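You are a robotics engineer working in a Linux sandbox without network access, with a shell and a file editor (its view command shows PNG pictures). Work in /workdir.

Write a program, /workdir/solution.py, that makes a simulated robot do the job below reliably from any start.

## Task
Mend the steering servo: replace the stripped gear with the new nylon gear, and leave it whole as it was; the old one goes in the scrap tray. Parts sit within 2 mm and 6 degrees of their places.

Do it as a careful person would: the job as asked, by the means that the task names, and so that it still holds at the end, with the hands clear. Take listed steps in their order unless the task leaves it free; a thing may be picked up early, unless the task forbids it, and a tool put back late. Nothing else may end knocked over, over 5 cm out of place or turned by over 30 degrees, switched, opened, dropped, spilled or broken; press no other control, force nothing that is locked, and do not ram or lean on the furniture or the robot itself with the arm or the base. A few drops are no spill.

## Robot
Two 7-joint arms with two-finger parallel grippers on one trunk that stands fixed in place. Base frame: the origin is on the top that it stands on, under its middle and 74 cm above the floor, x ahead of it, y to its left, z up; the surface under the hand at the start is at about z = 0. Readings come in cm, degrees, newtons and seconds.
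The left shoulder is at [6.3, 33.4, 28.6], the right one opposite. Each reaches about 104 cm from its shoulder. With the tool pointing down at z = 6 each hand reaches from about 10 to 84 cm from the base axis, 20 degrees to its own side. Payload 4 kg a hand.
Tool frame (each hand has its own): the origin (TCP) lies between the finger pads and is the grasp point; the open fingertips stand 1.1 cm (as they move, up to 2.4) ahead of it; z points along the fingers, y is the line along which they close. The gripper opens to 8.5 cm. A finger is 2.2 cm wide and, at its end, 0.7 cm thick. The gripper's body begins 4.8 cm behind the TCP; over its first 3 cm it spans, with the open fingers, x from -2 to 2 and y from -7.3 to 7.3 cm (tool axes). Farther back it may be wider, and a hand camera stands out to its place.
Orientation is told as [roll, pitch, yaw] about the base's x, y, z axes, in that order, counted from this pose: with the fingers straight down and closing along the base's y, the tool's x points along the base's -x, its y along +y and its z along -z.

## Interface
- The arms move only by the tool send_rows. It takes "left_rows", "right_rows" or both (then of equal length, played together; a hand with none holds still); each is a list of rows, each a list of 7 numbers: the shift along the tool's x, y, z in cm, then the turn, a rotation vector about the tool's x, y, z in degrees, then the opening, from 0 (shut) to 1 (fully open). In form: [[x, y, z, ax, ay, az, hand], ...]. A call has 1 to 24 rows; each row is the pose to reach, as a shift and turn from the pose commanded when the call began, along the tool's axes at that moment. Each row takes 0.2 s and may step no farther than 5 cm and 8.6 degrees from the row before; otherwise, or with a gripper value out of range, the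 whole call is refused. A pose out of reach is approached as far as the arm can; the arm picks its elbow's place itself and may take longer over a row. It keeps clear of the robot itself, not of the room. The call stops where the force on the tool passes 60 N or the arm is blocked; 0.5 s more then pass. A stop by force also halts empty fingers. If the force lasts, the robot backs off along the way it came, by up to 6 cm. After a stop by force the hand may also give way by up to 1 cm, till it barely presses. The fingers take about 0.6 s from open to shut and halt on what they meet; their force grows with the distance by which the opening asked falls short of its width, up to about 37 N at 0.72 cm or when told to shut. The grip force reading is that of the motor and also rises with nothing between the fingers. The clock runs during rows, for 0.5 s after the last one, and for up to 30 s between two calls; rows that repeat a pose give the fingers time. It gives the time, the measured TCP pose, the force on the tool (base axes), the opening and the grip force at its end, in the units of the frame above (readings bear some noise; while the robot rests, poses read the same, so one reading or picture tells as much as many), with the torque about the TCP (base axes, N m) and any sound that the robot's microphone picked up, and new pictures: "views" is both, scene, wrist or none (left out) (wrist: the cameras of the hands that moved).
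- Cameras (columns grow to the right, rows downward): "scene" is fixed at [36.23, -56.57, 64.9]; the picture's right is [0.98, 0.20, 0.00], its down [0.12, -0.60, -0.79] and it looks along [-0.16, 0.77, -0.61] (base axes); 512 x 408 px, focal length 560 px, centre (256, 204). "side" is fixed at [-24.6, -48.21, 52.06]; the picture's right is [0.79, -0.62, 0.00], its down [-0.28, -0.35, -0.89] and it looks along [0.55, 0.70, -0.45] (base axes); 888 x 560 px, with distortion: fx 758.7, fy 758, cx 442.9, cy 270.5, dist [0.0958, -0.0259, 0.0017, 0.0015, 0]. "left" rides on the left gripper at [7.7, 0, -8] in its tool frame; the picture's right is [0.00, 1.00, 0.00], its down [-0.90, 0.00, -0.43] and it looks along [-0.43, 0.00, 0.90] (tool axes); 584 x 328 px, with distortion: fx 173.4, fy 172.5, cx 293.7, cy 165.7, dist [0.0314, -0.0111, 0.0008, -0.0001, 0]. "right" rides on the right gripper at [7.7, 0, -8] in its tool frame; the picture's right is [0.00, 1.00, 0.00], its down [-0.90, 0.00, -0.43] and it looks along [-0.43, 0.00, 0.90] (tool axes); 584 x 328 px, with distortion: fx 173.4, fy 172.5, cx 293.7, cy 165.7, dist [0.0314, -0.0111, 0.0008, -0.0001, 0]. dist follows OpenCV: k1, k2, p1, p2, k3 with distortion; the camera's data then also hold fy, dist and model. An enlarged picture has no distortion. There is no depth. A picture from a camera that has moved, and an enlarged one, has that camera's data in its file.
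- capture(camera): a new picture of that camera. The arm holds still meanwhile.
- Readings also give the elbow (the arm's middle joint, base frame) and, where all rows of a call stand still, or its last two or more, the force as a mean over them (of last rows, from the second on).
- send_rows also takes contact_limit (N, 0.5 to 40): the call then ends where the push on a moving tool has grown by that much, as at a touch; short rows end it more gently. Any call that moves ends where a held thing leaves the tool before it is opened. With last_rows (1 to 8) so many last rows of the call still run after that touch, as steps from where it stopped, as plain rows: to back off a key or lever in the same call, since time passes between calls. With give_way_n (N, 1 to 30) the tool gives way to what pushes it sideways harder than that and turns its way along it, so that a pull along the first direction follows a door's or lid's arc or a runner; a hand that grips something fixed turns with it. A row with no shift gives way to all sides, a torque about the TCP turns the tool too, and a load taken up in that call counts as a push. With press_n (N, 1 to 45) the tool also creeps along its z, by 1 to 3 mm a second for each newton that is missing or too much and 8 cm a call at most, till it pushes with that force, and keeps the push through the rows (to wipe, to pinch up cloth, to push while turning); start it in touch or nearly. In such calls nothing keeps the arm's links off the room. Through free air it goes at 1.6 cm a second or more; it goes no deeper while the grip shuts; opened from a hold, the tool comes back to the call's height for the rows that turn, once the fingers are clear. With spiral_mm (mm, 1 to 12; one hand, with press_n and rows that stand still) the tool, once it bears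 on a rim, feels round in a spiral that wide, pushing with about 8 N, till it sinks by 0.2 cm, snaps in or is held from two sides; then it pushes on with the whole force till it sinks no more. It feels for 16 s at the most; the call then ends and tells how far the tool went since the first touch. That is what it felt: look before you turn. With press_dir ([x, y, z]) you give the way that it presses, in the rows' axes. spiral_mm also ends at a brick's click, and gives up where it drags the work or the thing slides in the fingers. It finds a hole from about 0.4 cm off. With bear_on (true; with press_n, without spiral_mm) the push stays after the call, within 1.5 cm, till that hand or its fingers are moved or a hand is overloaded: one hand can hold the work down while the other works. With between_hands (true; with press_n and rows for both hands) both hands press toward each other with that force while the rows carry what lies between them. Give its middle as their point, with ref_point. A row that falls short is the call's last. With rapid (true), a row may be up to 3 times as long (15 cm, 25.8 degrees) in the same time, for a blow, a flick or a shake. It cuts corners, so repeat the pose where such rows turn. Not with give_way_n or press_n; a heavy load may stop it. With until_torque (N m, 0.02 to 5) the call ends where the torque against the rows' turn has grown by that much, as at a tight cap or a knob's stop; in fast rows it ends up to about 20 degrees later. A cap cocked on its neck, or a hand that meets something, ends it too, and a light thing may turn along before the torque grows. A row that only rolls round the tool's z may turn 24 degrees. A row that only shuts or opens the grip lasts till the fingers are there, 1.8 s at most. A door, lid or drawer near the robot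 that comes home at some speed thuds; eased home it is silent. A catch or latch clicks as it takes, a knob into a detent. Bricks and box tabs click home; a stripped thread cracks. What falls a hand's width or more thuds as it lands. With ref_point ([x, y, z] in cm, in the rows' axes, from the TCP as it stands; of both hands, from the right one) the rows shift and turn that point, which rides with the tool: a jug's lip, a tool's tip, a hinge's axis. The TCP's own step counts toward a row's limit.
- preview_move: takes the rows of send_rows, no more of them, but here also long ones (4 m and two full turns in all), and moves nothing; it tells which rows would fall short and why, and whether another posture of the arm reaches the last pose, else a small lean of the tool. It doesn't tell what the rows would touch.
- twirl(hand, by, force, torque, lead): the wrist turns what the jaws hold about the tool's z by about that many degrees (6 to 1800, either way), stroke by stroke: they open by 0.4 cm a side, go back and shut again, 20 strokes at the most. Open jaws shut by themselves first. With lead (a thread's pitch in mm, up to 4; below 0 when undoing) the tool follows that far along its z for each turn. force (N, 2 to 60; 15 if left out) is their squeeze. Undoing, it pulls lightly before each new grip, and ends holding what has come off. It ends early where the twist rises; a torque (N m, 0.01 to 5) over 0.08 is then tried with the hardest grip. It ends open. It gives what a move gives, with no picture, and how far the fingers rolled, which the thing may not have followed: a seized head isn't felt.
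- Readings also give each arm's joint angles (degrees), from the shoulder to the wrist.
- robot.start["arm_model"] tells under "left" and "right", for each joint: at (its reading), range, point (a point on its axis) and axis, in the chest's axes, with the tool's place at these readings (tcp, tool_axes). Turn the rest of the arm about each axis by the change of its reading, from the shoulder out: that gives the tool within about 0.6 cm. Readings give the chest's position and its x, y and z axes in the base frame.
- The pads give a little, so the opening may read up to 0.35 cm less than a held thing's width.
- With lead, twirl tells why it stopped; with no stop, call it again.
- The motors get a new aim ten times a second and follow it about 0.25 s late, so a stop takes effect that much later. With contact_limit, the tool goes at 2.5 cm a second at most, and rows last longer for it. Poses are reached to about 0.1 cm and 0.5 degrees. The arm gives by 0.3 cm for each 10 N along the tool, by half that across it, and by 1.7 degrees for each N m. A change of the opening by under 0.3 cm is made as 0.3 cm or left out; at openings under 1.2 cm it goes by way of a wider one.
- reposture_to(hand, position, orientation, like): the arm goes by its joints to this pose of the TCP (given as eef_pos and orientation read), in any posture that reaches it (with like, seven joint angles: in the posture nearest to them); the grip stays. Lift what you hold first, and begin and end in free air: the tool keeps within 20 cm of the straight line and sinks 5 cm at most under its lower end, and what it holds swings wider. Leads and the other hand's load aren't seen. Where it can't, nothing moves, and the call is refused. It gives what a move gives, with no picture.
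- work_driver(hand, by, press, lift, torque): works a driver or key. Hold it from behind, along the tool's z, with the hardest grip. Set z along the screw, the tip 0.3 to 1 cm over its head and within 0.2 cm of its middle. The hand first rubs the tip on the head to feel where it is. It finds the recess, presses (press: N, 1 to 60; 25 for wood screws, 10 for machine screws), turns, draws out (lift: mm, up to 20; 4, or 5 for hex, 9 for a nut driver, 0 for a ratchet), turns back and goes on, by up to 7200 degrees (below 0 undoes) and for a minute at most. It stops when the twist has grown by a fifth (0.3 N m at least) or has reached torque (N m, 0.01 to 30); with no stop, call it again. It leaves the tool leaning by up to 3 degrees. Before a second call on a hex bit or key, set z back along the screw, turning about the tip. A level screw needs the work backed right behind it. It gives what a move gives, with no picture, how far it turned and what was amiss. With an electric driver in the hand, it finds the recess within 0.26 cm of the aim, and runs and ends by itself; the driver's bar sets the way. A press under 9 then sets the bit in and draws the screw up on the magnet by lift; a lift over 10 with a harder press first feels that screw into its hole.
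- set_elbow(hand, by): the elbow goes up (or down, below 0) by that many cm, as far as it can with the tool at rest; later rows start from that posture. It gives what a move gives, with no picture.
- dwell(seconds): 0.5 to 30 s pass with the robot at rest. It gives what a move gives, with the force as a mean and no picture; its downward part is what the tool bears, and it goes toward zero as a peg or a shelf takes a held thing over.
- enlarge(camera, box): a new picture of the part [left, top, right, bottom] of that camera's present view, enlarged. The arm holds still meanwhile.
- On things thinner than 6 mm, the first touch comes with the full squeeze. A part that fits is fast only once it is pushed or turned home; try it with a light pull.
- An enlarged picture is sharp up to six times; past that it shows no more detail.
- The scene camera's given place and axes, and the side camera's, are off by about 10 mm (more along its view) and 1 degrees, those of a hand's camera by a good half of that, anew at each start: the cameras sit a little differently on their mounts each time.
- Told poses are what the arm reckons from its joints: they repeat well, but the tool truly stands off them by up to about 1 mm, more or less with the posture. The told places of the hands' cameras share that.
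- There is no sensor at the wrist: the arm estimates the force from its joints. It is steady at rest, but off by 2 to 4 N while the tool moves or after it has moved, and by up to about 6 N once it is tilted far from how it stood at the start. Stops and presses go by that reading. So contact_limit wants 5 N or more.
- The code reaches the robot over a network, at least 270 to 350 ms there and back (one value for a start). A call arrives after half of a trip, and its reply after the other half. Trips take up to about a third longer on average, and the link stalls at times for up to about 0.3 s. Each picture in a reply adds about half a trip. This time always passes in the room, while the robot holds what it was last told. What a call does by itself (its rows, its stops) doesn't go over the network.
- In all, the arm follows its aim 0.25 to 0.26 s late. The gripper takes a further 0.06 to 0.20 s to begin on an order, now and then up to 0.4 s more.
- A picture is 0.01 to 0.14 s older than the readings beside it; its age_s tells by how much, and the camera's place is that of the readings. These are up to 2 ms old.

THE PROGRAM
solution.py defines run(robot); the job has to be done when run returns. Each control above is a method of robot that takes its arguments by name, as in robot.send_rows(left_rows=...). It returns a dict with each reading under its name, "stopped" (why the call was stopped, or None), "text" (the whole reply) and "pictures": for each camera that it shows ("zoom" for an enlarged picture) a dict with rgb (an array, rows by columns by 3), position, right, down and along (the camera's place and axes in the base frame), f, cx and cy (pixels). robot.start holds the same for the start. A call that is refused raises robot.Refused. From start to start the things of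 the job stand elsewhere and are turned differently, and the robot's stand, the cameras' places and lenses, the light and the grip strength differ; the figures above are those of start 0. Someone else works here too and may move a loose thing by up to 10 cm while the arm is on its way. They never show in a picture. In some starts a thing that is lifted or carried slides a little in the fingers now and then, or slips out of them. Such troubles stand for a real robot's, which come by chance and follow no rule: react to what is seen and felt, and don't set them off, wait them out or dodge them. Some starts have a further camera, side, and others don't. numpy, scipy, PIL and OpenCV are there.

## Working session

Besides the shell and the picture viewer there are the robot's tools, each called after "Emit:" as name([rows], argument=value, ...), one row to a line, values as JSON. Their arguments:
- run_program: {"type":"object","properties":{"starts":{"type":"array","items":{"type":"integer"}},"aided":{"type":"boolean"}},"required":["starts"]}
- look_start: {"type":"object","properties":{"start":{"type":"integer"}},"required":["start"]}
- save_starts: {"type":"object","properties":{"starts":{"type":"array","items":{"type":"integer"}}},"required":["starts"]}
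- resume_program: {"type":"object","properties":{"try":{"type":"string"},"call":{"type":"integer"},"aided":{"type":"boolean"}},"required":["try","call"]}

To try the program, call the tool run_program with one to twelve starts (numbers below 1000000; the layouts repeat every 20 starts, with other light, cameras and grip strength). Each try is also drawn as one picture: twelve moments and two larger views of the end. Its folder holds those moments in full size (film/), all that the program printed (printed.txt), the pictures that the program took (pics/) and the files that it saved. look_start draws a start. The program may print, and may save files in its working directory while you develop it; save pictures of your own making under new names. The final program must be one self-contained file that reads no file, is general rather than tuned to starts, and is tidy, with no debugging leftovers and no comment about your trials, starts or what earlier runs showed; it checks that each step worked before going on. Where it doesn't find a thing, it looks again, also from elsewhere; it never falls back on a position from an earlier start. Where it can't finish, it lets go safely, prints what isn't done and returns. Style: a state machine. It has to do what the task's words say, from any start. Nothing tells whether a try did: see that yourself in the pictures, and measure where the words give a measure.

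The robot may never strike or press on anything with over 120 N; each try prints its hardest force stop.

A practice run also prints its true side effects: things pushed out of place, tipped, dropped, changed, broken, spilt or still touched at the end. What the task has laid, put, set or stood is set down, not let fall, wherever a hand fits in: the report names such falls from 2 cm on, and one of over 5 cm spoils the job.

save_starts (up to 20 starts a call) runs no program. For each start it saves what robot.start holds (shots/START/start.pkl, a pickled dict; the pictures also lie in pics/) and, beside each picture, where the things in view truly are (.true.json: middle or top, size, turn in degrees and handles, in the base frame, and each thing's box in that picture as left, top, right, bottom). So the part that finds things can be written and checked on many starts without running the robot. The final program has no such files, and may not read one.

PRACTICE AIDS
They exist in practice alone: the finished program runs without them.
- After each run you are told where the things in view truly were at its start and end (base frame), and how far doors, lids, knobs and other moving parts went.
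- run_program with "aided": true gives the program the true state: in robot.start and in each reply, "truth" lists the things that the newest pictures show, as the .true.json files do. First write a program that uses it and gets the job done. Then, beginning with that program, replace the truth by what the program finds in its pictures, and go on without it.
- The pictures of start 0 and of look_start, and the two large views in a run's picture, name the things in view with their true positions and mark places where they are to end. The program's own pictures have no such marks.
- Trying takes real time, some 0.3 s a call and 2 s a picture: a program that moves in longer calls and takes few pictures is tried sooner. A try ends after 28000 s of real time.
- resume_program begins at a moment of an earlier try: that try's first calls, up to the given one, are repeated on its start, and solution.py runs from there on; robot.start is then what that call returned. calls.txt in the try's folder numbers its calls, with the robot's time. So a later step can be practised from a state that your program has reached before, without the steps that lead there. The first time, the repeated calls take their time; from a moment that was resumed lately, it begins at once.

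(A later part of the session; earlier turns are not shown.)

```bash
cd /workdir && wc -l src/*.py && cat build.sh && cat src/00_head.py src/10_geometry.py src/20_shapes.py src/25_models.py
```

```text
   15 src/00_head.py
  141 src/10_geometry.py
   92 src/20_shapes.py
  158 src/25_models.py
  278 src/30_vision.py
  183 src/40_hand.py
  264 src/50_bench.py
  450 src/60_machine.py
 1581 total
#!/bin/bash
cd /workdir
if [ "$1" = final ]; then cat src/*.py > solution.py; else cat src/*.py dev/debug.py > solution.py; fi
python -c "import ast;ast.parse(open('/workdir/solution.py').read())" && wc -l solution.py
"""Mend the steering servo: swap its stripped gear for the nylon one and close it again.

Every thing is found by fitting the edges of its model to pictures from a hand camera.
A state machine then moves one part at a time, and looks after each move to see that
the part is where it should be.  Lengths are in cm, angles in degrees, forces in N.
"""

from dataclasses import dataclass
from enum import Enum, auto

import cv2
import numpy as np
from scipy.optimize import least_squares
from scipy.spatial.transform import Rotation

# ---------------------------------------------------------------------------
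# Geometry
# ---------------------------------------------------------------------------

UP = np.array([0.0, 0.0, 1.0])
POINTING_DOWN = np.diag([-1.0, 1.0, -1.0])


def vec(*values):
    return np.array(values, float)


def norm(v):
    return np.linalg.norm(v, axis=-1)


def unit(v):
    return v / np.maximum(norm(v), 1e-9)[..., None]


def wrap(angle, period=360.0):
    return (angle + period / 2) % period - period / 2


def heading(angle):
    a = np.radians(angle)
    return np.stack([np.cos(a), np.sin(a), 0.0 * a], -1)


def bearing(v):
    return np.degrees(np.arctan2(v[1], v[0]))


def turn(rotation_vector):
    return Rotation.from_rotvec(rotation_vector, degrees=True).as_matrix()


def turn_vector(matrix):
    return Rotation.from_matrix(matrix).as_rotvec(degrees=True)


def at_height(point, z):
    return vec(point[0], point[1], z)


class Pose:
    """A rigid placement.  Its rotation is a yaw about z followed by a lean."""

    def __init__(self, pos=(0, 0, 0), rot=None):
        self.pos = np.array(pos, float)
        self.rot = np.eye(3) if rot is None else rot

    @classmethod
    def of(cls, pos, yaw=0.0, lean=(0, 0, 0)):
        return cls(pos, turn(lean) @ turn(yaw * UP))

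    def __matmul__(self, other):
        return Pose(self.out(other.pos), self.rot @ other.rot)

    def inverse(self):
        return Pose(-self.pos @ self.rot, self.rot.T)

    def out(self, points):
        return np.asarray(points, float) @ self.rot.T + self.pos

    def into(self, points):
        return (np.asarray(points, float) - self.pos) @ self.rot

    def shifted(self, shift):
        return Pose(self.pos + shift, self.rot)

    def spun(self, angle):
        return Pose(self.pos, self.rot @ turn(angle * UP))

    def swung(self, rotation_vector, pivot):
        rot = turn(rotation_vector)
        return Pose(pivot + rot @ (self.pos - pivot), rot @ self.rot)

    def angle_to(self, other):
        return norm(turn_vector(self.rot.T @ other.rot))

    @property
    def axis(self):
        return self.rot[:, 2]

    @property
    def tilt(self):
        return np.degrees(np.arccos(np.clip(self.axis[2], -1, 1)))

    @property
    def lean(self):
        hinge = np.cross(UP, self.axis)
        return (unit(hinge) if norm(hinge) > 1e-8 else vec(1, 0, 0)) * self.tilt

    @property
    def yaw(self):
        return bearing((turn(-self.lean) @ self.rot)[:, 0])


class Block:
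    """An upright box, or with one half width a cylinder, in some frame."""

    def __init__(self, half, low, high, centre=(0, 0)):
        self.round = np.isscalar(half)
        self.half = vec(*np.broadcast_to(half, 2), (high - low) / 2)
        self.centre = vec(*centre, (high + low) / 2)

    def shifted(self, shift):
        block = Block(self.half[0] if self.round else self.half[:2], -self.half[2], self.half[2])
        block.centre = self.centre + shift
        return block

    def corners(self):
        """Points along the rims of the bottom and of the top."""
        rim = heading(np.arange(0, 360, 15 if self.round else 45))
        rim = rim if self.round else np.round(rim)
        return self.centre + self.half * np.vstack([rim - UP, rim + UP])

    def distance(self, points):
        q = np.abs(points - self.centre)
        if self.round:
            q = np.stack([norm(q[..., :2]), q[..., 2]], -1) - self.half[1:]
        else:
            q = q - self.half
        return norm(np.maximum(q, 0)) + np.minimum(q.max(-1), 0)

    def hides(self, points, eye):
        """Which of the lines from the points to the eye pass through the block."""
        start, way = points - self.centre, eye - points
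        way = np.where(np.abs(way) < 1e-9, 1e-9, way)
        a, b = (-self.half - start) / way, (self.half - start) / way
        enter = np.maximum(np.minimum(a, b).max(-1), 0)
        leave = np.minimum(np.maximum(a, b).min(-1), 1)
        hit = enter < leave
        if self.round:
            s, w = start[:, :2], way[:, :2]
            nearest = np.minimum(np.maximum(-(s * w).sum(-1) / (w * w).sum(-1), enter), leave)
            hit &= norm(s + nearest[:, None] * w) < self.half[0]
        return hit


class Shape:
    """The edges of a part as sample points, and the blocks that make up its body.

    A sample has a point, a direction, the normals of the two faces that meet
    there, and a radius if the edge is rounded and shows only as a silhouette.
    """

    def __init__(self, *blocks):
        self.blocks = list(blocks)
        self.samples = np.zeros((0, 13))

    def plus(self, other=None, shift=(0, 0, 0)):
        """A copy, to which another shape may be joined."""
        other = other or Shape()
        shape = Shape(*self.blocks, *(block.shifted(shift) for block in other.blocks))
        shape.samples = np.vstack([self.samples, other.samples + np.pad(shift, (0, 10))])
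        return shape

    def edge(self, points, direction, face_a, face_b, radius=0.0):
        columns = np.broadcast_arrays(points, direction, face_a, face_b)
        rows = np.hstack([*columns, np.full((len(points), 1), radius)])
        self.samples = np.vstack([self.samples, rows])
        return self

    def ring(self, radius, z, centre=(0, 0), facing=1, count=48):
        out = heading((np.arange(count) + 0.5) * 360 / count)
        return self.edge(vec(*centre, z) + radius * out, np.cross(UP, out), facing * UP, out)

    def line(self, start, end, face_a, face_b, radius=0.0, step=0.25):
        start, end = vec(*start), vec(*end)
        count = max(1, int(norm(end - start) / step + 0.5))
        share = (np.arange(count) + 0.5) / count
        return self.edge(start + share[:, None] * (end - start), unit(end - start),
                         face_a, face_b, radius)

    def rod(self, radius, low, high, centre=(0, 0), step=0.1):
        for side in (1, -1):
            ends = [(*centre, low), (*centre, high)][::side]
            self.line(*ends, np.zeros(3), np.zeros(3), radius, step)
        return self

    def teeth(self, count, root, tip, z, facing=1, widths=(0.25, 0.25), phase=0.0, centre=(0, 0)):
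        """The outline of a toothed face; from behind, only the tips of the teeth show."""
        land, gap = widths[0] / 2, widths[1] / 2
        share = vec(gap - 0.5, -land, land, 0.5 - gap, 0.5 + gap)
        angles = (np.arange(count)[:, None] + share) * 360 / count + phase
        corners = heading(angles) * vec(root, tip, tip, root, root)[:, None] + vec(*centre, z)
        for k in range(4):
            along = unit(corners[:, k + 1] - corners[:, k])
            flank = np.cross(along, UP) if k == 1 else facing * UP
            self.edge((corners[:, k] + corners[:, k + 1]) / 2, along, facing * UP, flank)
        return self

    def box(self, half, low, high, radius, centre=(0, 0), step=0.25, foot=True):
        """A box whose top and upright edges are rounded."""
        middle = vec(*centre, 0)
        reach = vec(*half, 0) - radius * vec(1, 1, 0)
        for angle in range(0, 360, 90):
            out, along = heading(angle), heading(angle + 90.0)
            start, end = middle + reach * (out - along), middle + reach * (out + along)
            top, rim = (high - radius) * UP, low * UP + radius * out
            self.line(start + top, end + top, UP, out, radius, step)
            if foot:
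                self.line(start + rim, end + rim, -UP, out, 0.0, step)
                self.line(end + low * UP, end + top, out, along, radius, step)
        return self

    def seen(self, pose, view, cover=()):
        """The visible samples: their points and directions in the part's frame."""
        point, direction, face_a, face_b = (self.samples[:, k:k + 3] for k in (0, 3, 6, 9))
        radius = self.samples[:, 12]
        eye = pose.into(view.pose.pos)
        ray = unit(eye - point)
        front_a, front_b = (ray * face_a).sum(1) > 0.02, (ray * face_b).sum(1) > 0.02
        rod = norm(face_a) == 0
        shows = np.where(radius > 0, (front_a != front_b) | rod, front_a | front_b)
        across = unit(np.cross(direction, ray))
        side = np.where((across * (face_a + face_b)).sum(1) < 0, -1.0, 1.0)
        point = point + (radius * side)[:, None] * across
        index = np.flatnonzero(shows)
        point, direction, ray = point[index], direction[index], ray[index]
        world = pose.out(point)
        keep = view.contains(world)
        for block in self.blocks:
            keep &= ~block.hides(point + 0.06 * ray, eye)
        for frame, blocks in (*cover, *view.cover):
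            near, far = frame.into(world), frame.into(view.pose.pos)
            for block in blocks:
                keep &= ~block.hides(near, far)
        return point[keep], direction[keep], index[keep]




# ---------------------------------------------------------------------------
# The things of the job.  Each model has its origin at its foot, with z up.
# ---------------------------------------------------------------------------

BOARD_TOP = 1.1
BOARD_HALF = vec(22.0, 9.5)
BOARD_COLOUR = (99, 130, 158)
PIN_SPACING = 1.7
DECK = 4.4
BRASS_GEAR = vec(-PIN_SPACING, 0, DECK + 0.2)
PEG_SHOULDER = 0.5
PEG_ENTRY = 1.0
TRAY_FLOOR = 0.4
TRAY_INSIDE = vec(3.8, 3.0)


@dataclass
class Model:
    plain: Shape        # the edges that look the same however a round thing is spun
    outline: Shape      # these and smooth stand-ins for the teeth, for the coarse search
    detail: Shape       # all edges
    colour: tuple
    period: float = 360.0       # the spin after which it looks the same
    tilts: tuple = (0.0,)       # the tilts at which it can lie

    def __post_init__(self):
        self.blocks = self.plain.blocks
        self.corners = np.vstack([block.corners() for block in self.blocks])
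        self.radius = norm(self.corners[:, :2]).max()
        self.height = self.corners[:, 2].max()
        self.round = self.period < 90

    def resting(self, pose, support):
        """The pose, raised or lowered till the thing touches a surface of that height."""
        return pose.shifted((support - pose.out(self.corners)[:, 2].min()) * UP)


@dataclass
class Handling:
    seat: np.ndarray    # its foot's place in the servo
    entry: float        # how far above that it comes free
    grip: float         # the height at which it is gripped
    depth: float        # how far the fingertips reach past that
    width: float
    pitch: float        # it fits its seat at spins this far apart
    alike: float = 360.0    # and is as it was at spins this far apart
    snaps: bool = False


def wheel(shape, low, high, centre=(0, 0), phase=0.0):
    for z, facing in ((high, 1), (low, -1)):
        shape.teeth(36, 1.15, 1.258, z, facing, (0.27, 0.18), phase, centre)
    return shape


def pinion(shape, z, centre=(0, 0), phase=0.0):
    return shape.teeth(12, 0.388, 0.494, z, 1, (0.28, 0.23), phase, centre)


def gear_model(colour):
    low, high, top = 0.467, 0.943, 1.6
    plain = Shape(Block(0.45, 0, low), Block(1.14, low, high), Block(0.4, high, top))
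    plain.ring(0.165, top, count=20).ring(0.165, 0, facing=-1, count=20)
    outline = plain.plus().ring(1.2, high).ring(1.22, low, facing=-1).ring(0.44, top, count=20)
    detail = pinion(wheel(plain.plus(), low, high), top, phase=-2.5)
    return Model(plain, outline, detail, colour, 30.0, (0.0, 34.0, 137.0, 180.0))


def output_gear_model():
    low, high, collar, top = 1.03, 1.53, 2.32, 3.25
    plain = Shape(Block(0.45, 0, collar), Block(1.14, low, high), Block(0.36, collar, top - 0.02))
    plain.rod(0.467, 1.65, 2.25).rod(0.379, 2.5, 3.1)
    plain.ring(0.379, top - 0.097, count=24).ring(0.292, top, count=20)
    outline = plain.plus().ring(1.2, high).ring(1.22, low, facing=-1)
    return Model(plain, outline, wheel(plain.plus(), low, high), (170, 165, 160), 10.0,
                 (0.0, 57.0, 114.0))


def horn_model():
    low, top = 0.835, 1.25
    plain = Shape(Block(0.55, 0, low), Block(1.27, low, top))
    plain.ring(1.293, top).ring(1.293, low, facing=-1)
    detail = plain.plus()
    for angle in range(0, 360, 45):
        detail.ring(0.115, top, 0.954 * heading(angle)[:2], count=8)
    return Model(plain, plain, detail, (48, 81, 148), 45.0, (0.0, 50.0, 180.0))


def cover_model():
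    top = 2.47
    shape = Shape(Block((3.92, 1.66), 0, top - 0.06))
    shape.box((4.01, 1.752), 0.07, top, 0.16).ring(0.52, top, (1.9, 0), count=24)
    return Model(shape, shape, shape, (168, 55, 52), 360.0, (0.0, 90.0, -90.0, 180.0))


def servo_model():
    plate, clamp, brass = 1.0, 2.145, BRASS_GEAR[:2]
    plain = Shape(Block((5.7, 3.5), 0, plate - 0.05), Block((3.95, 1.7), 0, 4.1, (-0.2, 0)),
                  Block((3.7, 1.5), 0, DECK, (-0.2, 0)), Block(1.14, DECK, 4.72, brass),
                  Block(0.42, DECK, 5.3, brass), Block((3.15, 2.6), 0, clamp - 0.05))
    plain.box((5.8, 3.6), 0, plate, 0.15, foot=False)
    for side in (1, -1):
        plain.box((3.215, 0.43), plate, clamp, 0.05, (0, 2.215 * side), foot=False)
        plain.line((1.71 + 0.59 * side, -3.5, plate), (1.71, -2.7, plate), UP, UP, step=0.12)
        for end in (1, -1):
            plain.ring(0.31, 2.28, (2.4 * end, 2.2 * side), count=12)
    outline = plain.plus().ring(1.2, 4.736, brass)
    teeth = pinion(wheel(Shape(), DECK, 4.736, brass, 3.8), 5.325, brass, 11.4)
    teeth.teeth(9, 0.222, 0.32, 4.83, 1, (0.28, 0.23), 14.9, (-3.268, 0))
    teeth.samples = teeth.samples[::3]
    return Model(plain, outline, plain.plus(teeth), (70, 70, 70))


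def peg_model():
    shape = Shape(Block(0.98, 0, PEG_SHOULDER - 0.02), Block(0.13, 0, PEG_SHOULDER + PEG_ENTRY))
    shape.ring(1.02, PEG_SHOULDER).ring(1.05, 0, facing=-1).rod(0.145, 0.7, 1.3)
    return Model(shape, shape, shape, (202, 164, 116), 0.0)


def tray_model():
    top = 2.6
    shape = Shape(Block((4.0, 3.3), 0, TRAY_FLOOR))
    shape.box((4.2, 3.52), 0, top, 0.25, foot=False)
    for side in (1, -1):
        shape.blocks += [Block((0.15, 3.35), 0, top - 0.1, (4.0 * side, 0)),
                         Block((4.05, 0.15), 0, top - 0.1, (0, 3.3 * side))]
        shape.line((3.88 * side, -2.7, 2.55), (3.88 * side, 2.7, 2.55), UP, vec(-side, 0, 0))
        shape.line((-3.5, 3.2 * side, 2.55), (3.5, 3.2 * side, 2.55), UP, vec(0, -side, 0))
    return Model(shape, shape, shape, (236, 200, 53), 180.0)


class Thing:
    """Something on the bench, with what it sits on and where; without a place it is lost."""

    def __init__(self, name, model, handling=None):
        self.name, self.model, self.handling = name, model, handling
        self.home = handling and Pose(handling.seat)
        self.host = self.place = self.last_seen = None

    @property
    def pose(self):
        if self.host is None or self.place is None:
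            return self.place
        return self.host.pose and self.host.pose @ self.place

    @property
    def middle(self):
        return self.pose.out(self.model.height / 2 * UP)

    def lose(self):
        self.last_seen = self.middle if self.pose else self.last_seen
        self.host = self.place = None

    def put(self, pose, host=None):
        self.host = host
        self.place = host.pose.inverse() @ pose if host else pose
```

```bash
cd /workdir && cat src/30_vision.py src/40_hand.py
```

```text
# ---------------------------------------------------------------------------
# Vision
# ---------------------------------------------------------------------------

FAINT_EDGE = 0.07
FLAT = (0.003, 0.03)        # the slack in height and lean of a thing that stands flat
FREE = (0.4, 6.0)           # and of one that may lie anyhow
FINE_STAGES = (0.1, 0.03), (0.06, 0.02), (0.04, 0.015), (0.04, 0.015)


class View:
    """An undistorted picture with its camera's pose and what blocks its sight."""

    def __init__(self, picture, mount=Pose(), cover=()):
        u, _, vt = np.linalg.svd(np.stack([picture[k] for k in ("right", "down", "along")], 1))
        self.told = Pose(picture["position"], u @ vt)
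        self.pose = self.told @ mount
        self.rgb = picture["rgb"]
        self.f = picture["f"]
        self.centre = vec(picture["cx"], picture["cy"]) - 0.5
        self.size = vec(*self.rgb.shape[1::-1])
        self.cover = cover
        self.gradient_cache = {}

    def project(self, points, pose=None):
        q = (pose or self.pose).into(points)
        return self.centre + self.f * q[..., :2] / np.maximum(q[..., 2:], 0.1)

    def contains(self, points):
        pixels = self.project(points)
        return ((pixels > 3) & (pixels < self.size - 4)).all(-1)

    def ray(self, pixels):
        q = (np.asarray(pixels, float) - self.centre) / self.f
        return np.concatenate([q, np.ones_like(q[..., :1])], -1) @ self.pose.rot.T

    def ground(self, pixels, z):
        ray = self.ray(pixels)
        return self.pose.pos + ray * ((z - self.pose.pos[2]) / ray[..., 2:])

    def slid(self, pose, point, z):
        """The pose moved along the line of sight through the point, till its foot is at z."""
        return pose.shifted(self.ground(self.project(point), point[2] + z - pose.pos[2]) - point)

    def scale(self, point):
        """Pixels for each cm at the point."""
        return self.f / max(self.pose.into(point)[2], 1.0)

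    def normals(self, points, directions):
        pixels = self.project(points)
        along = unit(self.project(points + 0.01 * directions) - pixels)
        return pixels, along[:, ::-1] * vec(1, -1)

    def gradients(self, blur):
        """Colour gradients along the columns and the rows, scaled to a step's height."""
        blur = round(max(blur, 0.9) * 4) / 4
        if blur not in self.gradient_cache:
            image = cv2.GaussianBlur(np.log(self.rgb.astype(np.float32) + 40), (0, 0), blur)
            self.gradient_cache[blur] = [
                cv2.Scharr(image, -1, dx, 1 - dx, scale=2.5 * (blur + 0.4) / 32) for dx in (1, 0)]
        return self.gradient_cache[blur]

    def edge_field(self, blur):
        """Edge directions as doubled angles, of length near 1 on any clear edge."""
        gx, gy = self.gradients(blur)
        xx, yy, xy = (gx * gx).sum(2), (gy * gy).sum(2), (gx * gy).sum(2)
        energy = xx + yy
        level = energy + 0.5 * cv2.GaussianBlur(energy, (0, 0), 2.5 * blur) + FAINT_EDGE ** 2
        return np.dstack([(xx - yy) / level, 2 * xy / level])

    def clear(self, points):
        """Which of the points lie in the picture with nothing before them."""
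        clear = self.contains(points)
        for frame, blocks in self.cover:
            for block in blocks:
                clear &= ~block.hides(frame.into(points), frame.into(self.pose.pos))
        return clear

    def colours(self, points):
        """The tints at a grid of points."""
        pixels = self.project(points).astype(np.float32)
        return tint(cv2.remap(self.rgb, pixels, None, cv2.INTER_LINEAR))


def tint(rgb):
    """Redness, blueness and brightness; a change of the light only adds to these."""
    red, green, blue = np.moveaxis(np.log(np.asarray(rgb, float) + 10), -1, 0)
    return np.stack([red - green, blue - green, (red + green + blue) / 3], -1)


def likeness(tints, colour):
    wanted = tint(colour)
    spread = 0.12 + 0.25 * norm(wanted[:2])
    return np.exp(-0.5 * norm((tints - wanted) / vec(spread, spread, 0.5)) ** 2)


def bluish(tints):
    return (tints[..., 0] < -0.05) & (tints[..., 1] > 0.04) & (tints[..., 1] < 0.42)


def doubled(normals):
    return np.stack([normals[:, 0] ** 2 - normals[:, 1] ** 2, 2 * normals[:, 0] * normals[:, 1]], 1)


def scan(shape, view, guesses, radius, grain, cover=()):
    """Slides each guessed pose over the picture; gives (score, pose), best first."""
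    scale = view.scale(guesses[0].pos)
    stride = max(1, int(grain * scale))
    steps = int(radius * scale / stride) + 1
    field = view.edge_field(grain * scale)[::stride, ::stride]
    field = np.pad(field, ((steps, steps + 1), (steps, steps + 1), (0, 0)))
    windows = np.lib.stride_tricks.sliding_window_view(field, (2 * steps + 1,) * 2, (0, 1))
    results = []
    for guess in guesses:
        points, directions, _ = shape.seen(guess, view, cover)
        if len(points) < 12:
            continue
        pixels, normals = view.normals(guess.out(points), directions @ guess.rot.T)
        column, row = np.round(pixels / stride).astype(int).T
        scores = np.tensordot(doubled(normals).astype(np.float32), windows[row, column], 2)
        best = np.unravel_index(scores.argmax(), scores.shape)
        middle = guess.out(points.mean(0))
        moved = view.ground(view.project(middle) + stride * (vec(*best[::-1]) - steps), middle[2])
        results.append((scores[best] / (len(points) + 10), guess.shifted(moved - middle)))
    return sorted(results, key=lambda result: -result[0])


class Match:
    """For each visible sample of a shape, the edge found nearest to it in a view."""

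    def __init__(self, shape, pose, view, reach, blur, cover=()):
        self.view = view
        points, directions, index = shape.seen(pose, view, cover)
        self.visible = len(points)
        self.points, self.index = points, index
        self.normals = self.pixels = np.zeros((0, 2))
        if not len(points):
            return
        pixels, normals = view.normals(pose.out(points), directions @ pose.rot.T)
        scale = view.scale(pose.pos)
        reach = max(reach * scale, 1.5)
        offsets = np.linspace(-reach - 1, reach + 1, 2 * int(min(reach, 12)) + 7)
        probes = (pixels[:, None] + offsets[:, None] * normals[:, None]).astype(np.float32)
        gx, gy = (cv2.remap(g, probes, None, cv2.INTER_LINEAR) for g in view.gradients(blur * scale))
        nx, ny = normals[:, 0, None, None], normals[:, 1, None, None]
        across, along = norm(gx * nx + gy * ny), norm(gx * ny - gy * nx)
        before, peak, after = across[:, :-2], across[:, 1:-1], across[:, 2:]
        good = (peak > before) & (peak >= after) & (peak > FAINT_EDGE) & (along[:, 1:-1] < 0.6 * peak)
        merit = good * peak ** 0.5 * np.exp(-(offsets[1:-1] / reach) ** 2)
        rows = np.flatnonzero(good.any(1))
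        best = merit.argmax(1)[rows]
        a, b, c = before[rows, best], peak[rows, best], after[rows, best]
        shift = offsets[1 + best] + (offsets[1] - offsets[0]) * (a - c) / (2 * (a - 2 * b + c))
        self.points, self.index, self.normals = points[rows], index[rows], normals[rows]
        self.pixels = pixels[rows] + shift[:, None] * self.normals

    def errors(self, pose, camera=None):
        offsets = self.view.project(pose.out(self.points), camera) - self.pixels
        return (offsets * self.normals).sum(1)


@dataclass
class Fit:
    pose: Pose = None
    fitting: int = 0        # so many of the visible edge samples lie on an edge in the picture
    visible: int = 0

    @property
    def share(self):
        return self.fitting / (self.visible + 10)

    @property
    def merit(self):
        return self.fitting * self.share


def nudged(pose, change):
    return Pose(pose.pos + change[:3], turn(change[3:]) @ pose.rot)


def refine(shape, view, pose, slack, stages, cover=()):
    """Pulls the shape's edges onto those in the view.

    slack is how far the height (cm) and the lean (degrees) may stray from the guess;
    each stage is the reach of the edge search and the blur, both in cm.
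    """
    weight = 1 / vec(5, 5, slack[0], slack[1], slack[1], 20)
    change = np.zeros(6)
    for reach, blur in stages:
        match = Match(shape, nudged(pose, change), view, reach, blur, cover)
        spread = max(0.3 * reach * view.scale(pose.pos), 0.5)

        def errors(x):
            return match.errors(nudged(pose, x)) / spread

        for _ in range(4):
            error = errors(change)
            slope = np.stack([(errors(change + d) - error) / 1e-3 for d in 1e-3 * np.eye(6)], 1)
            trust = 0.15 / (1 + error ** 2) ** 2
            change -= np.linalg.solve(slope.T @ (trust[:, None] * slope) + np.diag(weight ** 2),
                                      slope.T @ (trust * error) + weight ** 2 * change)
    return Fit(nudged(pose, change), (np.abs(errors(change)) < 2).sum(), match.visible)


def locate(model, view, guesses, radius, slack, cover=()):
    """The best fit of the model near one of the guessed poses."""
    grain, fits = max(0.09, 0.04 * model.radius), [Fit()]
    stages = (4 * grain, grain), (2 * grain, grain), (0.15, 0.08)
    found = [pose for _, pose in scan(model.outline, view, guesses, radius, grain, cover)]
    found = found[:3] + [pose for pose in found[3:] if pose.tilt < 1][:2]
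    found = [refine(model.outline, view, pose, slack, stages, cover).pose for pose in found]
    spins = np.unique(np.linspace(-0.5, 0.5, 21) * model.period * model.round)
    for pose in found + guesses * (len(guesses) == 1):
        spun = [pose.spun(spin) for spin in spins]
        for _, start in scan(model.detail, view, spun, max(0.35, 3 * grain), 0.03, cover)[:1]:
            fits.append(refine(model.detail, view, start, slack, FINE_STAGES, cover))
    return max(fits, key=lambda fit: fit.merit)


def solve_mount(sightings):
    """From (match, pose) pairs of one upright thing: the camera's mount, the thing, the misfit."""
    first = sightings[0][1]

    def unpack(x):
        pose = Pose.of((first.pos[0] + x[6], first.pos[1] + x[7], BOARD_TOP), first.yaw + x[8])
        return nudged(Pose(), x[:6]), pose, x[9:].reshape(-1, 3)

    def errors(x):
        camera, pose, strays = unpack(x)
        misses = [match.errors(pose.shifted(stray), match.view.told @ camera) / 3
                  for (match, _), stray in zip(sightings, strays)]
        return np.concatenate([*misses, x[:6], strays.ravel() / 0.03])

    camera, pose, strays = unpack(least_squares(errors, np.zeros(9 + 3 * len(sightings))).x)
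    return camera, pose, norm(strays).max()


def grid(xs, ys, z):
    x, y = np.meshgrid(xs, ys)
    return np.dstack([x, y, np.full(x.shape, z)])


def find_board(view):
    """The board's frame: on the table, x along the board and y away from the robot."""
    step = 0.4
    points = grid(np.arange(-10, 75, step), np.arange(-45, 55, step), BOARD_TOP)
    blue = bluish(view.colours(points)).astype(np.uint8)
    count, labels = cv2.connectedComponents(cv2.morphologyEx(blue, cv2.MORPH_OPEN, np.ones((5, 5))))
    edges = Shape().box(BOARD_HALF, 0, BOARD_TOP, 0.0, step=1.0, foot=False)
    for label in range(1, count):
        region = points[labels == label][:, :2].astype(np.float32)
        centre, size, angle = cv2.minAreaRect(region)
        if size[0] < size[1]:
            size, angle = size[::-1], angle + 90
        filled = len(region) * step ** 2 > 0.5 * np.prod(2 * BOARD_HALF)
        if filled and np.abs(size - 2 * BOARD_HALF).max() < 3:
            stages = (1.5, 0.3), (0.8, 0.2), (0.5, 0.0)
            fit = refine(edges, view, Pose.of((*centre, 0), angle), FLAT, stages)
            if fit.share > 0.55:
                return fit.pose.spun(180 * (fit.pose.into(vec(0, 0, 0))[1] > 0))
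    return None


def spots(view, board, model, height):
    """Places on and round the board that have the model's colour and size: (strength, point)."""
    step = 0.25
    points = board.out(grid(np.arange(-36, 36, step), np.arange(-28, 16, step), height))
    tints = view.colours(points)
    clear = view.clear(points.reshape(-1, 3)).reshape(points.shape[:2])
    plain = clear & bluish(tints)
    if plain.sum() < 100:
        return []
    tints += tint(BOARD_COLOUR) - np.median(tints[plain], 0)
    like = likeness(tints, model.colour) * clear
    size = model.radius / step
    strength = cv2.GaussianBlur(like, (0, 0), 0.5 * size) - cv2.GaussianBlur(like, (0, 0), 1.3 * size)
    peaks = (strength > 0.03) & (strength == cv2.dilate(strength, np.ones((int(2 * size),) * 2)))
    return list(zip(strength[peaks], points[peaks]))


# ---------------------------------------------------------------------------
# The hands.  A hand's frame is that of its tool, turned so that z points up.
# ---------------------------------------------------------------------------

FULL_OPENING = 8.5
WRIST_HEIGHT = 31.0
TOUCH = 6.0


class Setback(Exception):
    """A step did not work as meant; the job goes on from what is known now."""


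def fingertip(opening):
    """How far the fingertips stand ahead of the TCP."""
    return np.sqrt(32.7 - (opening / 2 - 0.6) ** 2) - 3.3


def finger_blocks(opening):
    tip, half = -fingertip(opening), opening / 2
    blocks = [Block((2.2, 7.0), 4.8, 9.0)]
    for side in (1, -1):
        blocks += [Block((1.1, 0.37), tip, tip + 3.8, (0, side * (half + 0.35))),
                   Block((0.8, 0.45), tip + 0.8, tip + 3.8, (0, side * (half + 1.15))),
                   Block((1.5, 1.8), tip + 3.8, 4.8, (0, side * (half + 1.9)))]
    return blocks


def hand_points(*openings):
    """Points on the fingers at these openings, on the camera and on the wrist."""
    blocks = [Block((2.2, 2.5), 6.5, 11.0, (-7.7, 0)), Block(5.0, 9.0, WRIST_HEIGHT)]
    for opening in openings:
        blocks += finger_blocks(opening)
    return np.vstack([block.corners() for block in blocks])


class Hand:
    def __init__(self, robot, side):
        self.robot, self.side = robot, side
        self.reading = robot.start
        self.shoulder = vec(*robot.start["chest position"]) + robot.start["arm_model"][side]["point"][1]
        self.lens = View(robot.start["pictures"][side])
        self.camera = self.pose.inverse() @ self.lens.told
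        self.mount = Pose()
        self.calibrated = False
        self.aim = self.pose
        self.asked = FULL_OPENING
        self.barred = []        # poses that proved to be out of reach
        self.sounds = ""

    def read(self, name):
        return np.array(self.reading[f"{self.side}_{name}"], float)

    @property
    def pose(self):
        rotation = Rotation.from_euler("xyz", self.read("orientation"), degrees=True)
        return Pose(self.read("eef_pos"), rotation.as_matrix())

    @property
    def opening(self):
        return float(self.read("grip_width"))

    @property
    def load(self):
        return -self.read("contact_force")[2]

    def twist(self, pose):
        """How far the wrist is rolled from the middle of its range."""
        return wrap(pose.yaw - bearing(pose.pos - self.shoulder) + 180)

    def strain(self, pose):
        """A cost that grows toward the ends of the arm's reach."""
        span = norm(pose.out(WRIST_HEIGHT * UP) - self.shoulder)
        return (0.7 * max(29 - span, 0, span - 70) + max(abs(self.twist(pose)) - 125, 0) / 8
                + pose.tilt / 10)

    def route(self, start, goal, step, turn_step=8.0):
        """Poses from start to goal that swing round the shoulder and keep the wrist in range."""
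        twists = [self.twist(start), self.twist(goal)]
        if start is self.aim:
            roll = self.read("joint angles")[6] * (1 if self.side == "right" else -1)
            twists[0] = roll + wrap(twists[0] - roll)
        if abs(twists[1] - twists[0]) > 345:
            twists[1] = twists[0] + wrap(twists[1] - twists[0])
        ends = [vec(norm((pose.pos - self.shoulder)[:2]), bearing(pose.pos - self.shoulder),
                    pose.pos[2], twist, *pose.lean) for pose, twist in zip((start, goal), twists)]
        change = ends[1] - ends[0]
        length = norm(vec(change[0], np.radians(change[1]) * max(ends[0][0], ends[1][0]), change[2]))
        turning = abs(change[1] + change[3]) + norm(change[4:])
        count = int(max(length / step, turning / turn_step)) + 1
        return [Pose.of(at_height(self.shoulder + radius * heading(azimuth), z),
                        azimuth + twist - 180, lean)
                for radius, azimuth, z, twist, *lean in np.linspace(*ends, count + 1)[1:]]

    def rows(self, poses):
        steps = [self.aim.inverse() @ pose for pose in poses]
        rows = [[*POINTING_DOWN @ step.pos, *POINTING_DOWN @ turn_vector(step.rot),
                 self.asked / FULL_OPENING] for step in steps]
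        return {f"{self.side}_rows": np.array(rows).tolist()}

    def reaches(self, goal, height):
        """Whether the arm can get to the goal by way of that height."""
        if any(norm(goal.pos - pose.pos) < 1.5 and goal.angle_to(pose) < 12 for pose in self.barred):
            return False
        above = Pose(at_height(goal.pos, max(goal.pos[2], height)), goal.rot)
        rows = self.rows([*self.route(self.aim, above, 12.0, 40.0), goal])
        if "every row is in reach" in self.robot.preview_move(**rows)["text"]:
            return True
        self.barred.append(goal)
        return False

    def send(self, poses, **options):
        """Plays the poses; says whether the call ran to its end."""
        for first in range(0, len(poses), 20):
            chunk = poses[first:first + 20]
            self.reading = self.robot.send_rows(**self.rows(chunk), **options)
            self.sounds += "".join(line for line in self.reading["text"].splitlines() if "heard" in line)
            self.aim = chunk[-1]
            if self.reading["stopped"] or norm(self.pose.pos - self.aim.pos) > 1.5:
                self.aim = self.pose
                return False
        return True

    def move(self, goal, step=3.0):
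        """Goes through free air to the goal."""
        for _ in range(2):
            if not self.send([*self.route(self.aim, goal, step), goal]):
                break
            miss = np.r_[self.pose.pos - goal.pos, turn_vector(self.pose.rot @ goal.rot.T)]
            if norm(miss[:3]) < 0.3 and norm(miss[3:]) < 1.5:
                self.aim = nudged(goal, 0.3 * miss)
                return
            self.aim = self.pose
        raise Setback(f"the {self.side} hand did not get where it was sent")

    def rise(self, height, step=3.0):
        if self.aim.pos[2] < height - 0.3:
            self.move(Pose(at_height(self.aim.pos, height), self.aim.rot), step)

    def travel(self, goal, height):
        """Goes to the goal, crossing the bench no lower than that height."""
        self.rise(height)
        if goal.pos[2] < height:
            self.move(Pose(at_height(goal.pos, height), goal.rot))
        self.move(goal)

    def sink(self, depth, step, limit=TOUCH):
        """Goes straight down by that much, or till it touches; says whether it touched."""
        start, count = self.aim, int(depth / step) + 1
        poses = [start.shifted(-drop * UP) for drop in np.linspace(0, depth, count + 1)[1:]]
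        if self.send(poses, contact_limit=limit):
            return False
        self.aim = Pose(at_height(start.pos, self.pose.pos[2]), start.rot)
        return True

    def press(self, force, rows=8, **options):
        """Pushes down with that force; the push stays till the hand eases off."""
        self.send([self.aim] * rows, press_n=force, **options)

    def ease_off(self):
        self.press(2, 5)
        self.aim = Pose(self.pose.pos, self.aim.rot)

    def jaws(self, opening):
        opening = float(np.clip(opening, 0, FULL_OPENING))
        if abs(opening - self.asked) > 0.05:
            self.asked = opening
            self.send([self.aim])

    def look(self, point=None, radius=None):
        """An enlarged picture of what lies within the radius of the point, or the whole view."""
        middle, half = self.lens.size / 2, self.lens.size / 2
        if point is not None:
            camera = self.pose @ self.camera @ self.mount
            distance = norm(point - camera.pos)
            depth = max(camera.into(point)[2], 1.0)
            half = half * np.clip(self.lens.f * radius * distance / depth ** 2 / half[1], 1 / 6, 1)
            middle = np.clip(self.lens.project(point, camera), half, self.lens.size - half)
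        box = np.round([*middle - half, *middle + half]).astype(int).tolist()
        picture = self.robot.enlarge(camera=self.side, box=box)["pictures"]["zoom"]
        return View(picture, self.mount, [(self.pose, finger_blocks(self.opening))])
```

```bash
cd /workdir && cat src/50_bench.py
```

```text
# ---------------------------------------------------------------------------
# What is known of the bench, and the choice of grasps and places
# ---------------------------------------------------------------------------

TRAVEL_HEIGHT = 14.0
LEAFLET_FOOT = 12.0         # the leaflet and the wall, from the board's middle line
LEAFLET_SLOPE = 0.6
WALL = 31.0
JAW_PLAY = 1.1
HOPELESS = 100.0


@dataclass
class Plan:
    grasp: Pose     # the hand, in the frame of the part
    berth: Pose     # where the part is to end, in the frame of its host or of the base


class Bench:
    def __init__(self):
        self.board = None
        self.servo = Thing("servo", servo_model())
        self.tray = Thing("scrap tray", tray_model())
        self.peg = Thing("peg", peg_model())
        gear = Handling(vec(0, 0, DECK), 1.7, 0.7, 0.48, 2.3, 10.0, 30.0)
        self.nylon = Thing("nylon gear", gear_model((245, 243, 231)), gear)
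        self.stripped = Thing("stripped gear", gear_model((114, 86, 56)), gear)
        self.output = Thing("output gear", output_gear_model(),
                            Handling(vec(PIN_SPACING, 0, DECK), 1.35, 1.28, 0.6, 2.3, 10.0))
        self.cover = Thing("gear cover", cover_model(),
                           Handling(vec(-0.2, 0, 4.08), 3.6, 1.5, 1.0, 3.5, 360.0, snaps=True))
        self.horn = Thing("servo horn", horn_model(),
                          Handling(vec(PIN_SPACING, 0, 6.79), 0.9, 1.04, 0.72, 2.58, 45.0))
        self.parts = [self.horn, self.cover, self.output, self.stripped, self.nylon]
        self.things = [self.servo, self.tray, self.peg, *self.parts]
        for part in self.parts[:-1]:
            part.host, part.place = self.servo, part.home
        self.spoilt_spots = []

    def ends(self):
        """Each part with the place where it is to end, in the order of the work."""
        return [(self.stripped, self.tray),
                *((part, self.servo) for part in (self.nylon, self.output, self.cover, self.horn))]

    def next_step(self):
        """The part that is to move next, and its new host; with no host it goes on the board."""
        steps = [(part, host) for part, host in self.ends() if part.host is not host]
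        if self.nylon.host is not self.servo:
            aside = {self.output: self.peg, self.stripped: self.tray}
            steps = [(part, aside.get(part)) for part in self.seated()] + steps
        if not steps:
            return None, None
        strays = [(part, None) for part in self.parts if part is not steps[0][0] and self.in_the_way(part)]
        return (strays + steps)[0]

    def lost(self):
        return [thing for thing in self.things if not thing.place]

    def seated(self):
        return [part for part in self.parts if part.host is self.servo]

    def appearance(self, thing):
        """The thing's model; that of the servo takes in the parts that sit in it."""
        model = thing.model
        for part in self.seated() if thing is self.servo else ():
            shapes = (shape.plus(part.model.plain, part.home.pos)
                      for shape in (model.plain, model.outline, model.detail))
            model = Model(*shapes, part.model.colour if part is self.cover else model.colour)
        return model

    def solids(self, near, without=()):
        return [(thing.pose, thing.model.blocks) for thing in self.things
                if thing.pose and thing not in without and norm(thing.pose.pos - near) < 22]

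    def ground(self, points):
        inside = (np.abs(self.board.into(points)[..., :2]) < BOARD_HALF).all(-1)
        return BOARD_TOP * inside

    def supports(self, point):
        """The heights of the surfaces on which a part near the point may lie."""
        around = at_height(point, 0) + 1.5 * heading(np.arange(0, 360, 90))
        heights = set(self.ground(around))
        for thing in (self.servo, self.tray, self.cover):
            for block in thing.model.blocks[:3] if thing.pose else ():
                top = thing.pose.out(block.centre + block.half * UP)[2]
                if block.distance(thing.pose.into(at_height(point, top))) < 1.0:
                    heights.add(round(top, 1))
        return sorted(heights)

    def promise(self, thing, strength, point):
        """How likely it is that a spot of the right colour is the thing."""
        taken = any(other.pose and norm((other.middle - point)[:2]) < other.model.radius
                    for other in self.things if other is not thing)
        far = 0.0 if thing.last_seen is None else norm((point - thing.last_seen)[:2])
        beyond = self.board.into(point)[1] > LEAFLET_FOOT
        return strength * np.exp(-far / 20) * (0.4 if taken else 1.0) * (0.2 if beyond else 1.0)

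    def mistaken(self, thing, view, pose):
        """Whether what fits as one of the two like gears is some other gear."""
        if thing not in (self.nylon, self.stripped):
            return False
        wheels = [gear.pose.out(gear.handling.grip * UP)
                  for gear in (self.nylon, self.stripped, self.output) if gear.pose and gear is not thing]
        wheels += [self.servo.pose.out(BRASS_GEAR)] if self.servo.pose else []
        if any(norm(pose.out(thing.handling.grip * UP) - other) < 1.0 for other in wheels):
            return True
        if thing.pose:
            return False
        face = (thing.handling.grip + np.copysign(0.24, pose.axis[2])) * UP
        points = pose.out(face + 0.85 * heading(np.arange(0, 360, 15)))
        red, blue, _ = np.median(view.colours(points[None])[0], 0)
        return red - blue > 0.38 if thing is self.nylon else red - blue < 0.15

    def lying(self, thing, view, point):
        """Every way in which the thing may lie where the view shows the point."""
        model, poses = thing.model, []
        for tilt in model.tilts:
            step = 6 if not model.round else 360 if tilt in (0, 180) else 24
            for yaw in range(0, 180 if model.period == 180 else 360, step):
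                poses.append(Pose.of((0, 0, 0), yaw, tilt * heading(yaw)))
        heights = [BOARD_TOP] if thing in (self.servo, self.peg) else self.supports(point)
        guesses = []
        for pose in (model.resting(pose, height) for pose in poses for height in heights):
            middle = pose.out(model.height / 2 * UP)
            guesses.append(pose.shifted(view.ground(view.project(point), middle[2]) - middle))
        return guesses

    def level(self, part, pose):
        """The height of the seat or the surface on which the part stands upright, if it does."""
        seats = (self.servo, part.home.pos), (self.peg, PEG_SHOULDER * UP)
        places = [host.pose.out(seat) for host, seat in seats if host.pose]
        places.append(at_height(pose.pos, self.ground(pose.pos)))
        heights = [place[2] for place in places if norm(place - pose.pos) < 0.35]
        return heights[0] if heights and pose.tilt < 5 else None

    def settle(self, thing, pose):
        """Notes the thing's pose, and what it sits in or on."""
        thing.put(Pose(pose.pos) if thing is self.peg else pose)
        if not thing.handling:
            return
        if self.servo.pose:
            off = (self.servo.pose @ thing.home).inverse() @ pose
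            spin = 0.0 if thing.model.round else off.yaw
            if norm(off.pos) < 0.18 and off.tilt < 4 and abs(spin) < 4:
                thing.put(pose, self.servo)
        if self.peg.pose and norm(self.peg.pose.into(pose.pos) - PEG_SHOULDER * UP) < 0.4:
            thing.put(pose, self.peg)
        if self.tray.pose:
            inside = self.tray.pose.into(thing.middle)
            if (np.abs(inside[:2]) < TRAY_INSIDE).all() and inside[2] < 2.0:
                thing.put(pose, self.tray)

    def in_the_way(self, part):
        """Whether a loose part lies on the servo or close beside it."""
        if part.host or not part.pose:
            return False
        corners = self.servo.pose.into(part.pose.out(part.model.corners))
        return Block((5.0, 3.6), 0, 12).distance(corners).min() < 0

    def room(self, points):
        """How far the points stay from the leaflet and the wall behind it."""
        _, y, z = self.board.into(points).T
        return (np.minimum(LEAFLET_FOOT + LEAFLET_SLOPE * z, WALL) - y).min()

    def crowding(self, points, without=()):
        """A cost that grows as the points come near anything."""
        solids = self.solids(points.mean(0) * vec(1, 1, 0), without)
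        solids.append((self.board, [Block(BOARD_HALF, 0, BOARD_TOP)]))
        low = points[points[:, 2] < TRAVEL_HEIGHT - 2]
        gaps = [self.room(points) / 3]
        for frame, blocks in solids if len(low) else ():
            local = frame.into(low)
            gaps += [block.distance(local).min() for block in blocks]
        gaps = np.array(gaps)
        return 1.5 * (np.maximum(1.4 - gaps, 0) ** 2).sum() + HOPELESS * (gaps.min() < 0.02)

    def free_spots(self, part, hands):
        """The roomiest places on the board, handy to the servo, that the hands can reach."""
        reach = BOARD_HALF - part.model.radius - 1.5
        points = self.board.out(grid(*(np.arange(-r, r, 0.5) for r in reach), BOARD_TOP)).reshape(-1, 3)
        gap = np.full(len(points), 5.0 + part.model.radius)
        for thing in self.things:
            if thing.pose and thing is not part and not isinstance(thing.host, Hand):
                local = thing.pose.into(points) * vec(1, 1, 0)
                half = np.abs(thing.model.corners[:, :2]).max(0)
                gap = np.minimum(gap, Block(half, -1, 1).distance(local))
        if part is self.horn and self.cover.host is self.servo:
            reserved = self.free_spots(self.cover, hands)[0]
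            gap = np.minimum(gap, norm(points - reserved) - self.cover.model.radius)
        cost = 0.08 * norm(points - self.servo.pose.pos) - gap + HOPELESS * (gap < part.model.radius)
        for hand in hands:
            cost += 0.5 * np.maximum(30 - norm((points - hand.shoulder)[:, :2]), 0)
        for spot in self.spoilt_spots:
            cost += HOPELESS * (norm(points - spot) < 3)
        first = points[cost.argmin()]
        return [first, points[(cost + HOPELESS * (norm(points - first) < 5)).argmin()]]

    def berths(self, part, host, hands):
        """The poses in which the part may be left on that host, each with a cost."""
        if host is self.servo:
            home = self.servo.pose @ part.home
            return [(2.0 * bool(spin % part.handling.alike), home.spun(spin))
                    for spin in np.arange(0, 360, part.handling.pitch)]
        if host:
            places = [host.pose.out((PEG_SHOULDER if host is self.peg else TRAY_FLOOR + 0.4) * UP)]
        else:
            places = self.free_spots(part, hands)
        return [(rank, Pose.of(place, part.pose.yaw + spin))
                for rank, place in enumerate(places) for spin in range(0, 360, 20)]

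    def grasps(self, part):
        """The poses in which a hand may take the part, each with a cost."""
        pose, handling = part.pose, part.handling
        tips = finger_blocks(handling.width)
        tips = np.vstack([tips[1].corners(), tips[4].corners()])
        if not part.model.round:
            frames = [pose, pose.spun(180)]
        elif pose.tilt < 8:
            frames = [pose.spun(spin - part.home.yaw) for spin in range(0, 360, 10)]
        else:
            frames = [Pose.of(pose.pos, bearing(pose.axis) + spin, pose.lean / 2) for spin in (0, 180)]
        for frame in frames:
            for lean in (0, 12, -12, 22, -22) if pose.tilt < 8 else (0, 6, -6):
                for shift in (0, 0.4, -0.4):
                    grasp = Pose(pose.out(handling.grip * UP), frame.rot @ turn((0, lean, 0)))
                    grasp = grasp @ Pose((shift, 0, fingertip(handling.width) - handling.depth))
                    lowest = min(pose.into(grasp.out(tips))[:, 2].min(),
                                 grasp.out(tips)[:, 2].min() - pose.out(part.model.corners)[:, 2].min())
                    lift = max(0.2 - lowest, 0)
                    yield 1.2 * abs(shift) + 4 * lift, grasp.shifted(lift * grasp.axis)

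    def plan(self, hand, part, host, hands):
        """The best way for the hand to take the part to the host, or None if there is none."""
        points = hand_points(part.handling.width, part.handling.width + JAW_PLAY)

        def cost(pose, start):
            return (hand.strain(pose) + self.crowding(pose.out(points), [part])
                    + abs(hand.twist(pose) - hand.twist(start)) / 150)

        held = part.host is hand
        if held:
            grasps = [(0.0, hand.pose)]
        else:
            grasps = sorted(((extra + cost(grasp, hand.aim), grasp) for extra, grasp in self.grasps(part)),
                            key=lambda option: option[0])
            grasps = [option for option in grasps if option[0] < HOPELESS][:120]
        berths, options, costs = self.berths(part, host, hands), [], {}
        for grasp_cost, grasp in grasps:
            hold = part.pose.inverse() @ grasp
            for extra, berth in berths:
                goal = berth @ hold
                key = (*np.round(goal.pos, 1), *np.round(goal.rot[:2].ravel() * 30))
                if key not in costs:
                    costs[key] = cost(goal, goal)
                total = grasp_cost + extra + costs[key] + abs(hand.twist(goal) - hand.twist(grasp)) / 150
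                options.append((total, grasp, goal, hold, berth))
        for total, grasp, goal, hold, berth in sorted(options, key=lambda option: option[0]):
            if total > HOPELESS:
                break
            if (held or hand.reaches(grasp, TRAVEL_HEIGHT)) and hand.reaches(goal, TRAVEL_HEIGHT):
                return Plan(hold, host.pose.inverse() @ berth if host else berth)
        return None
```

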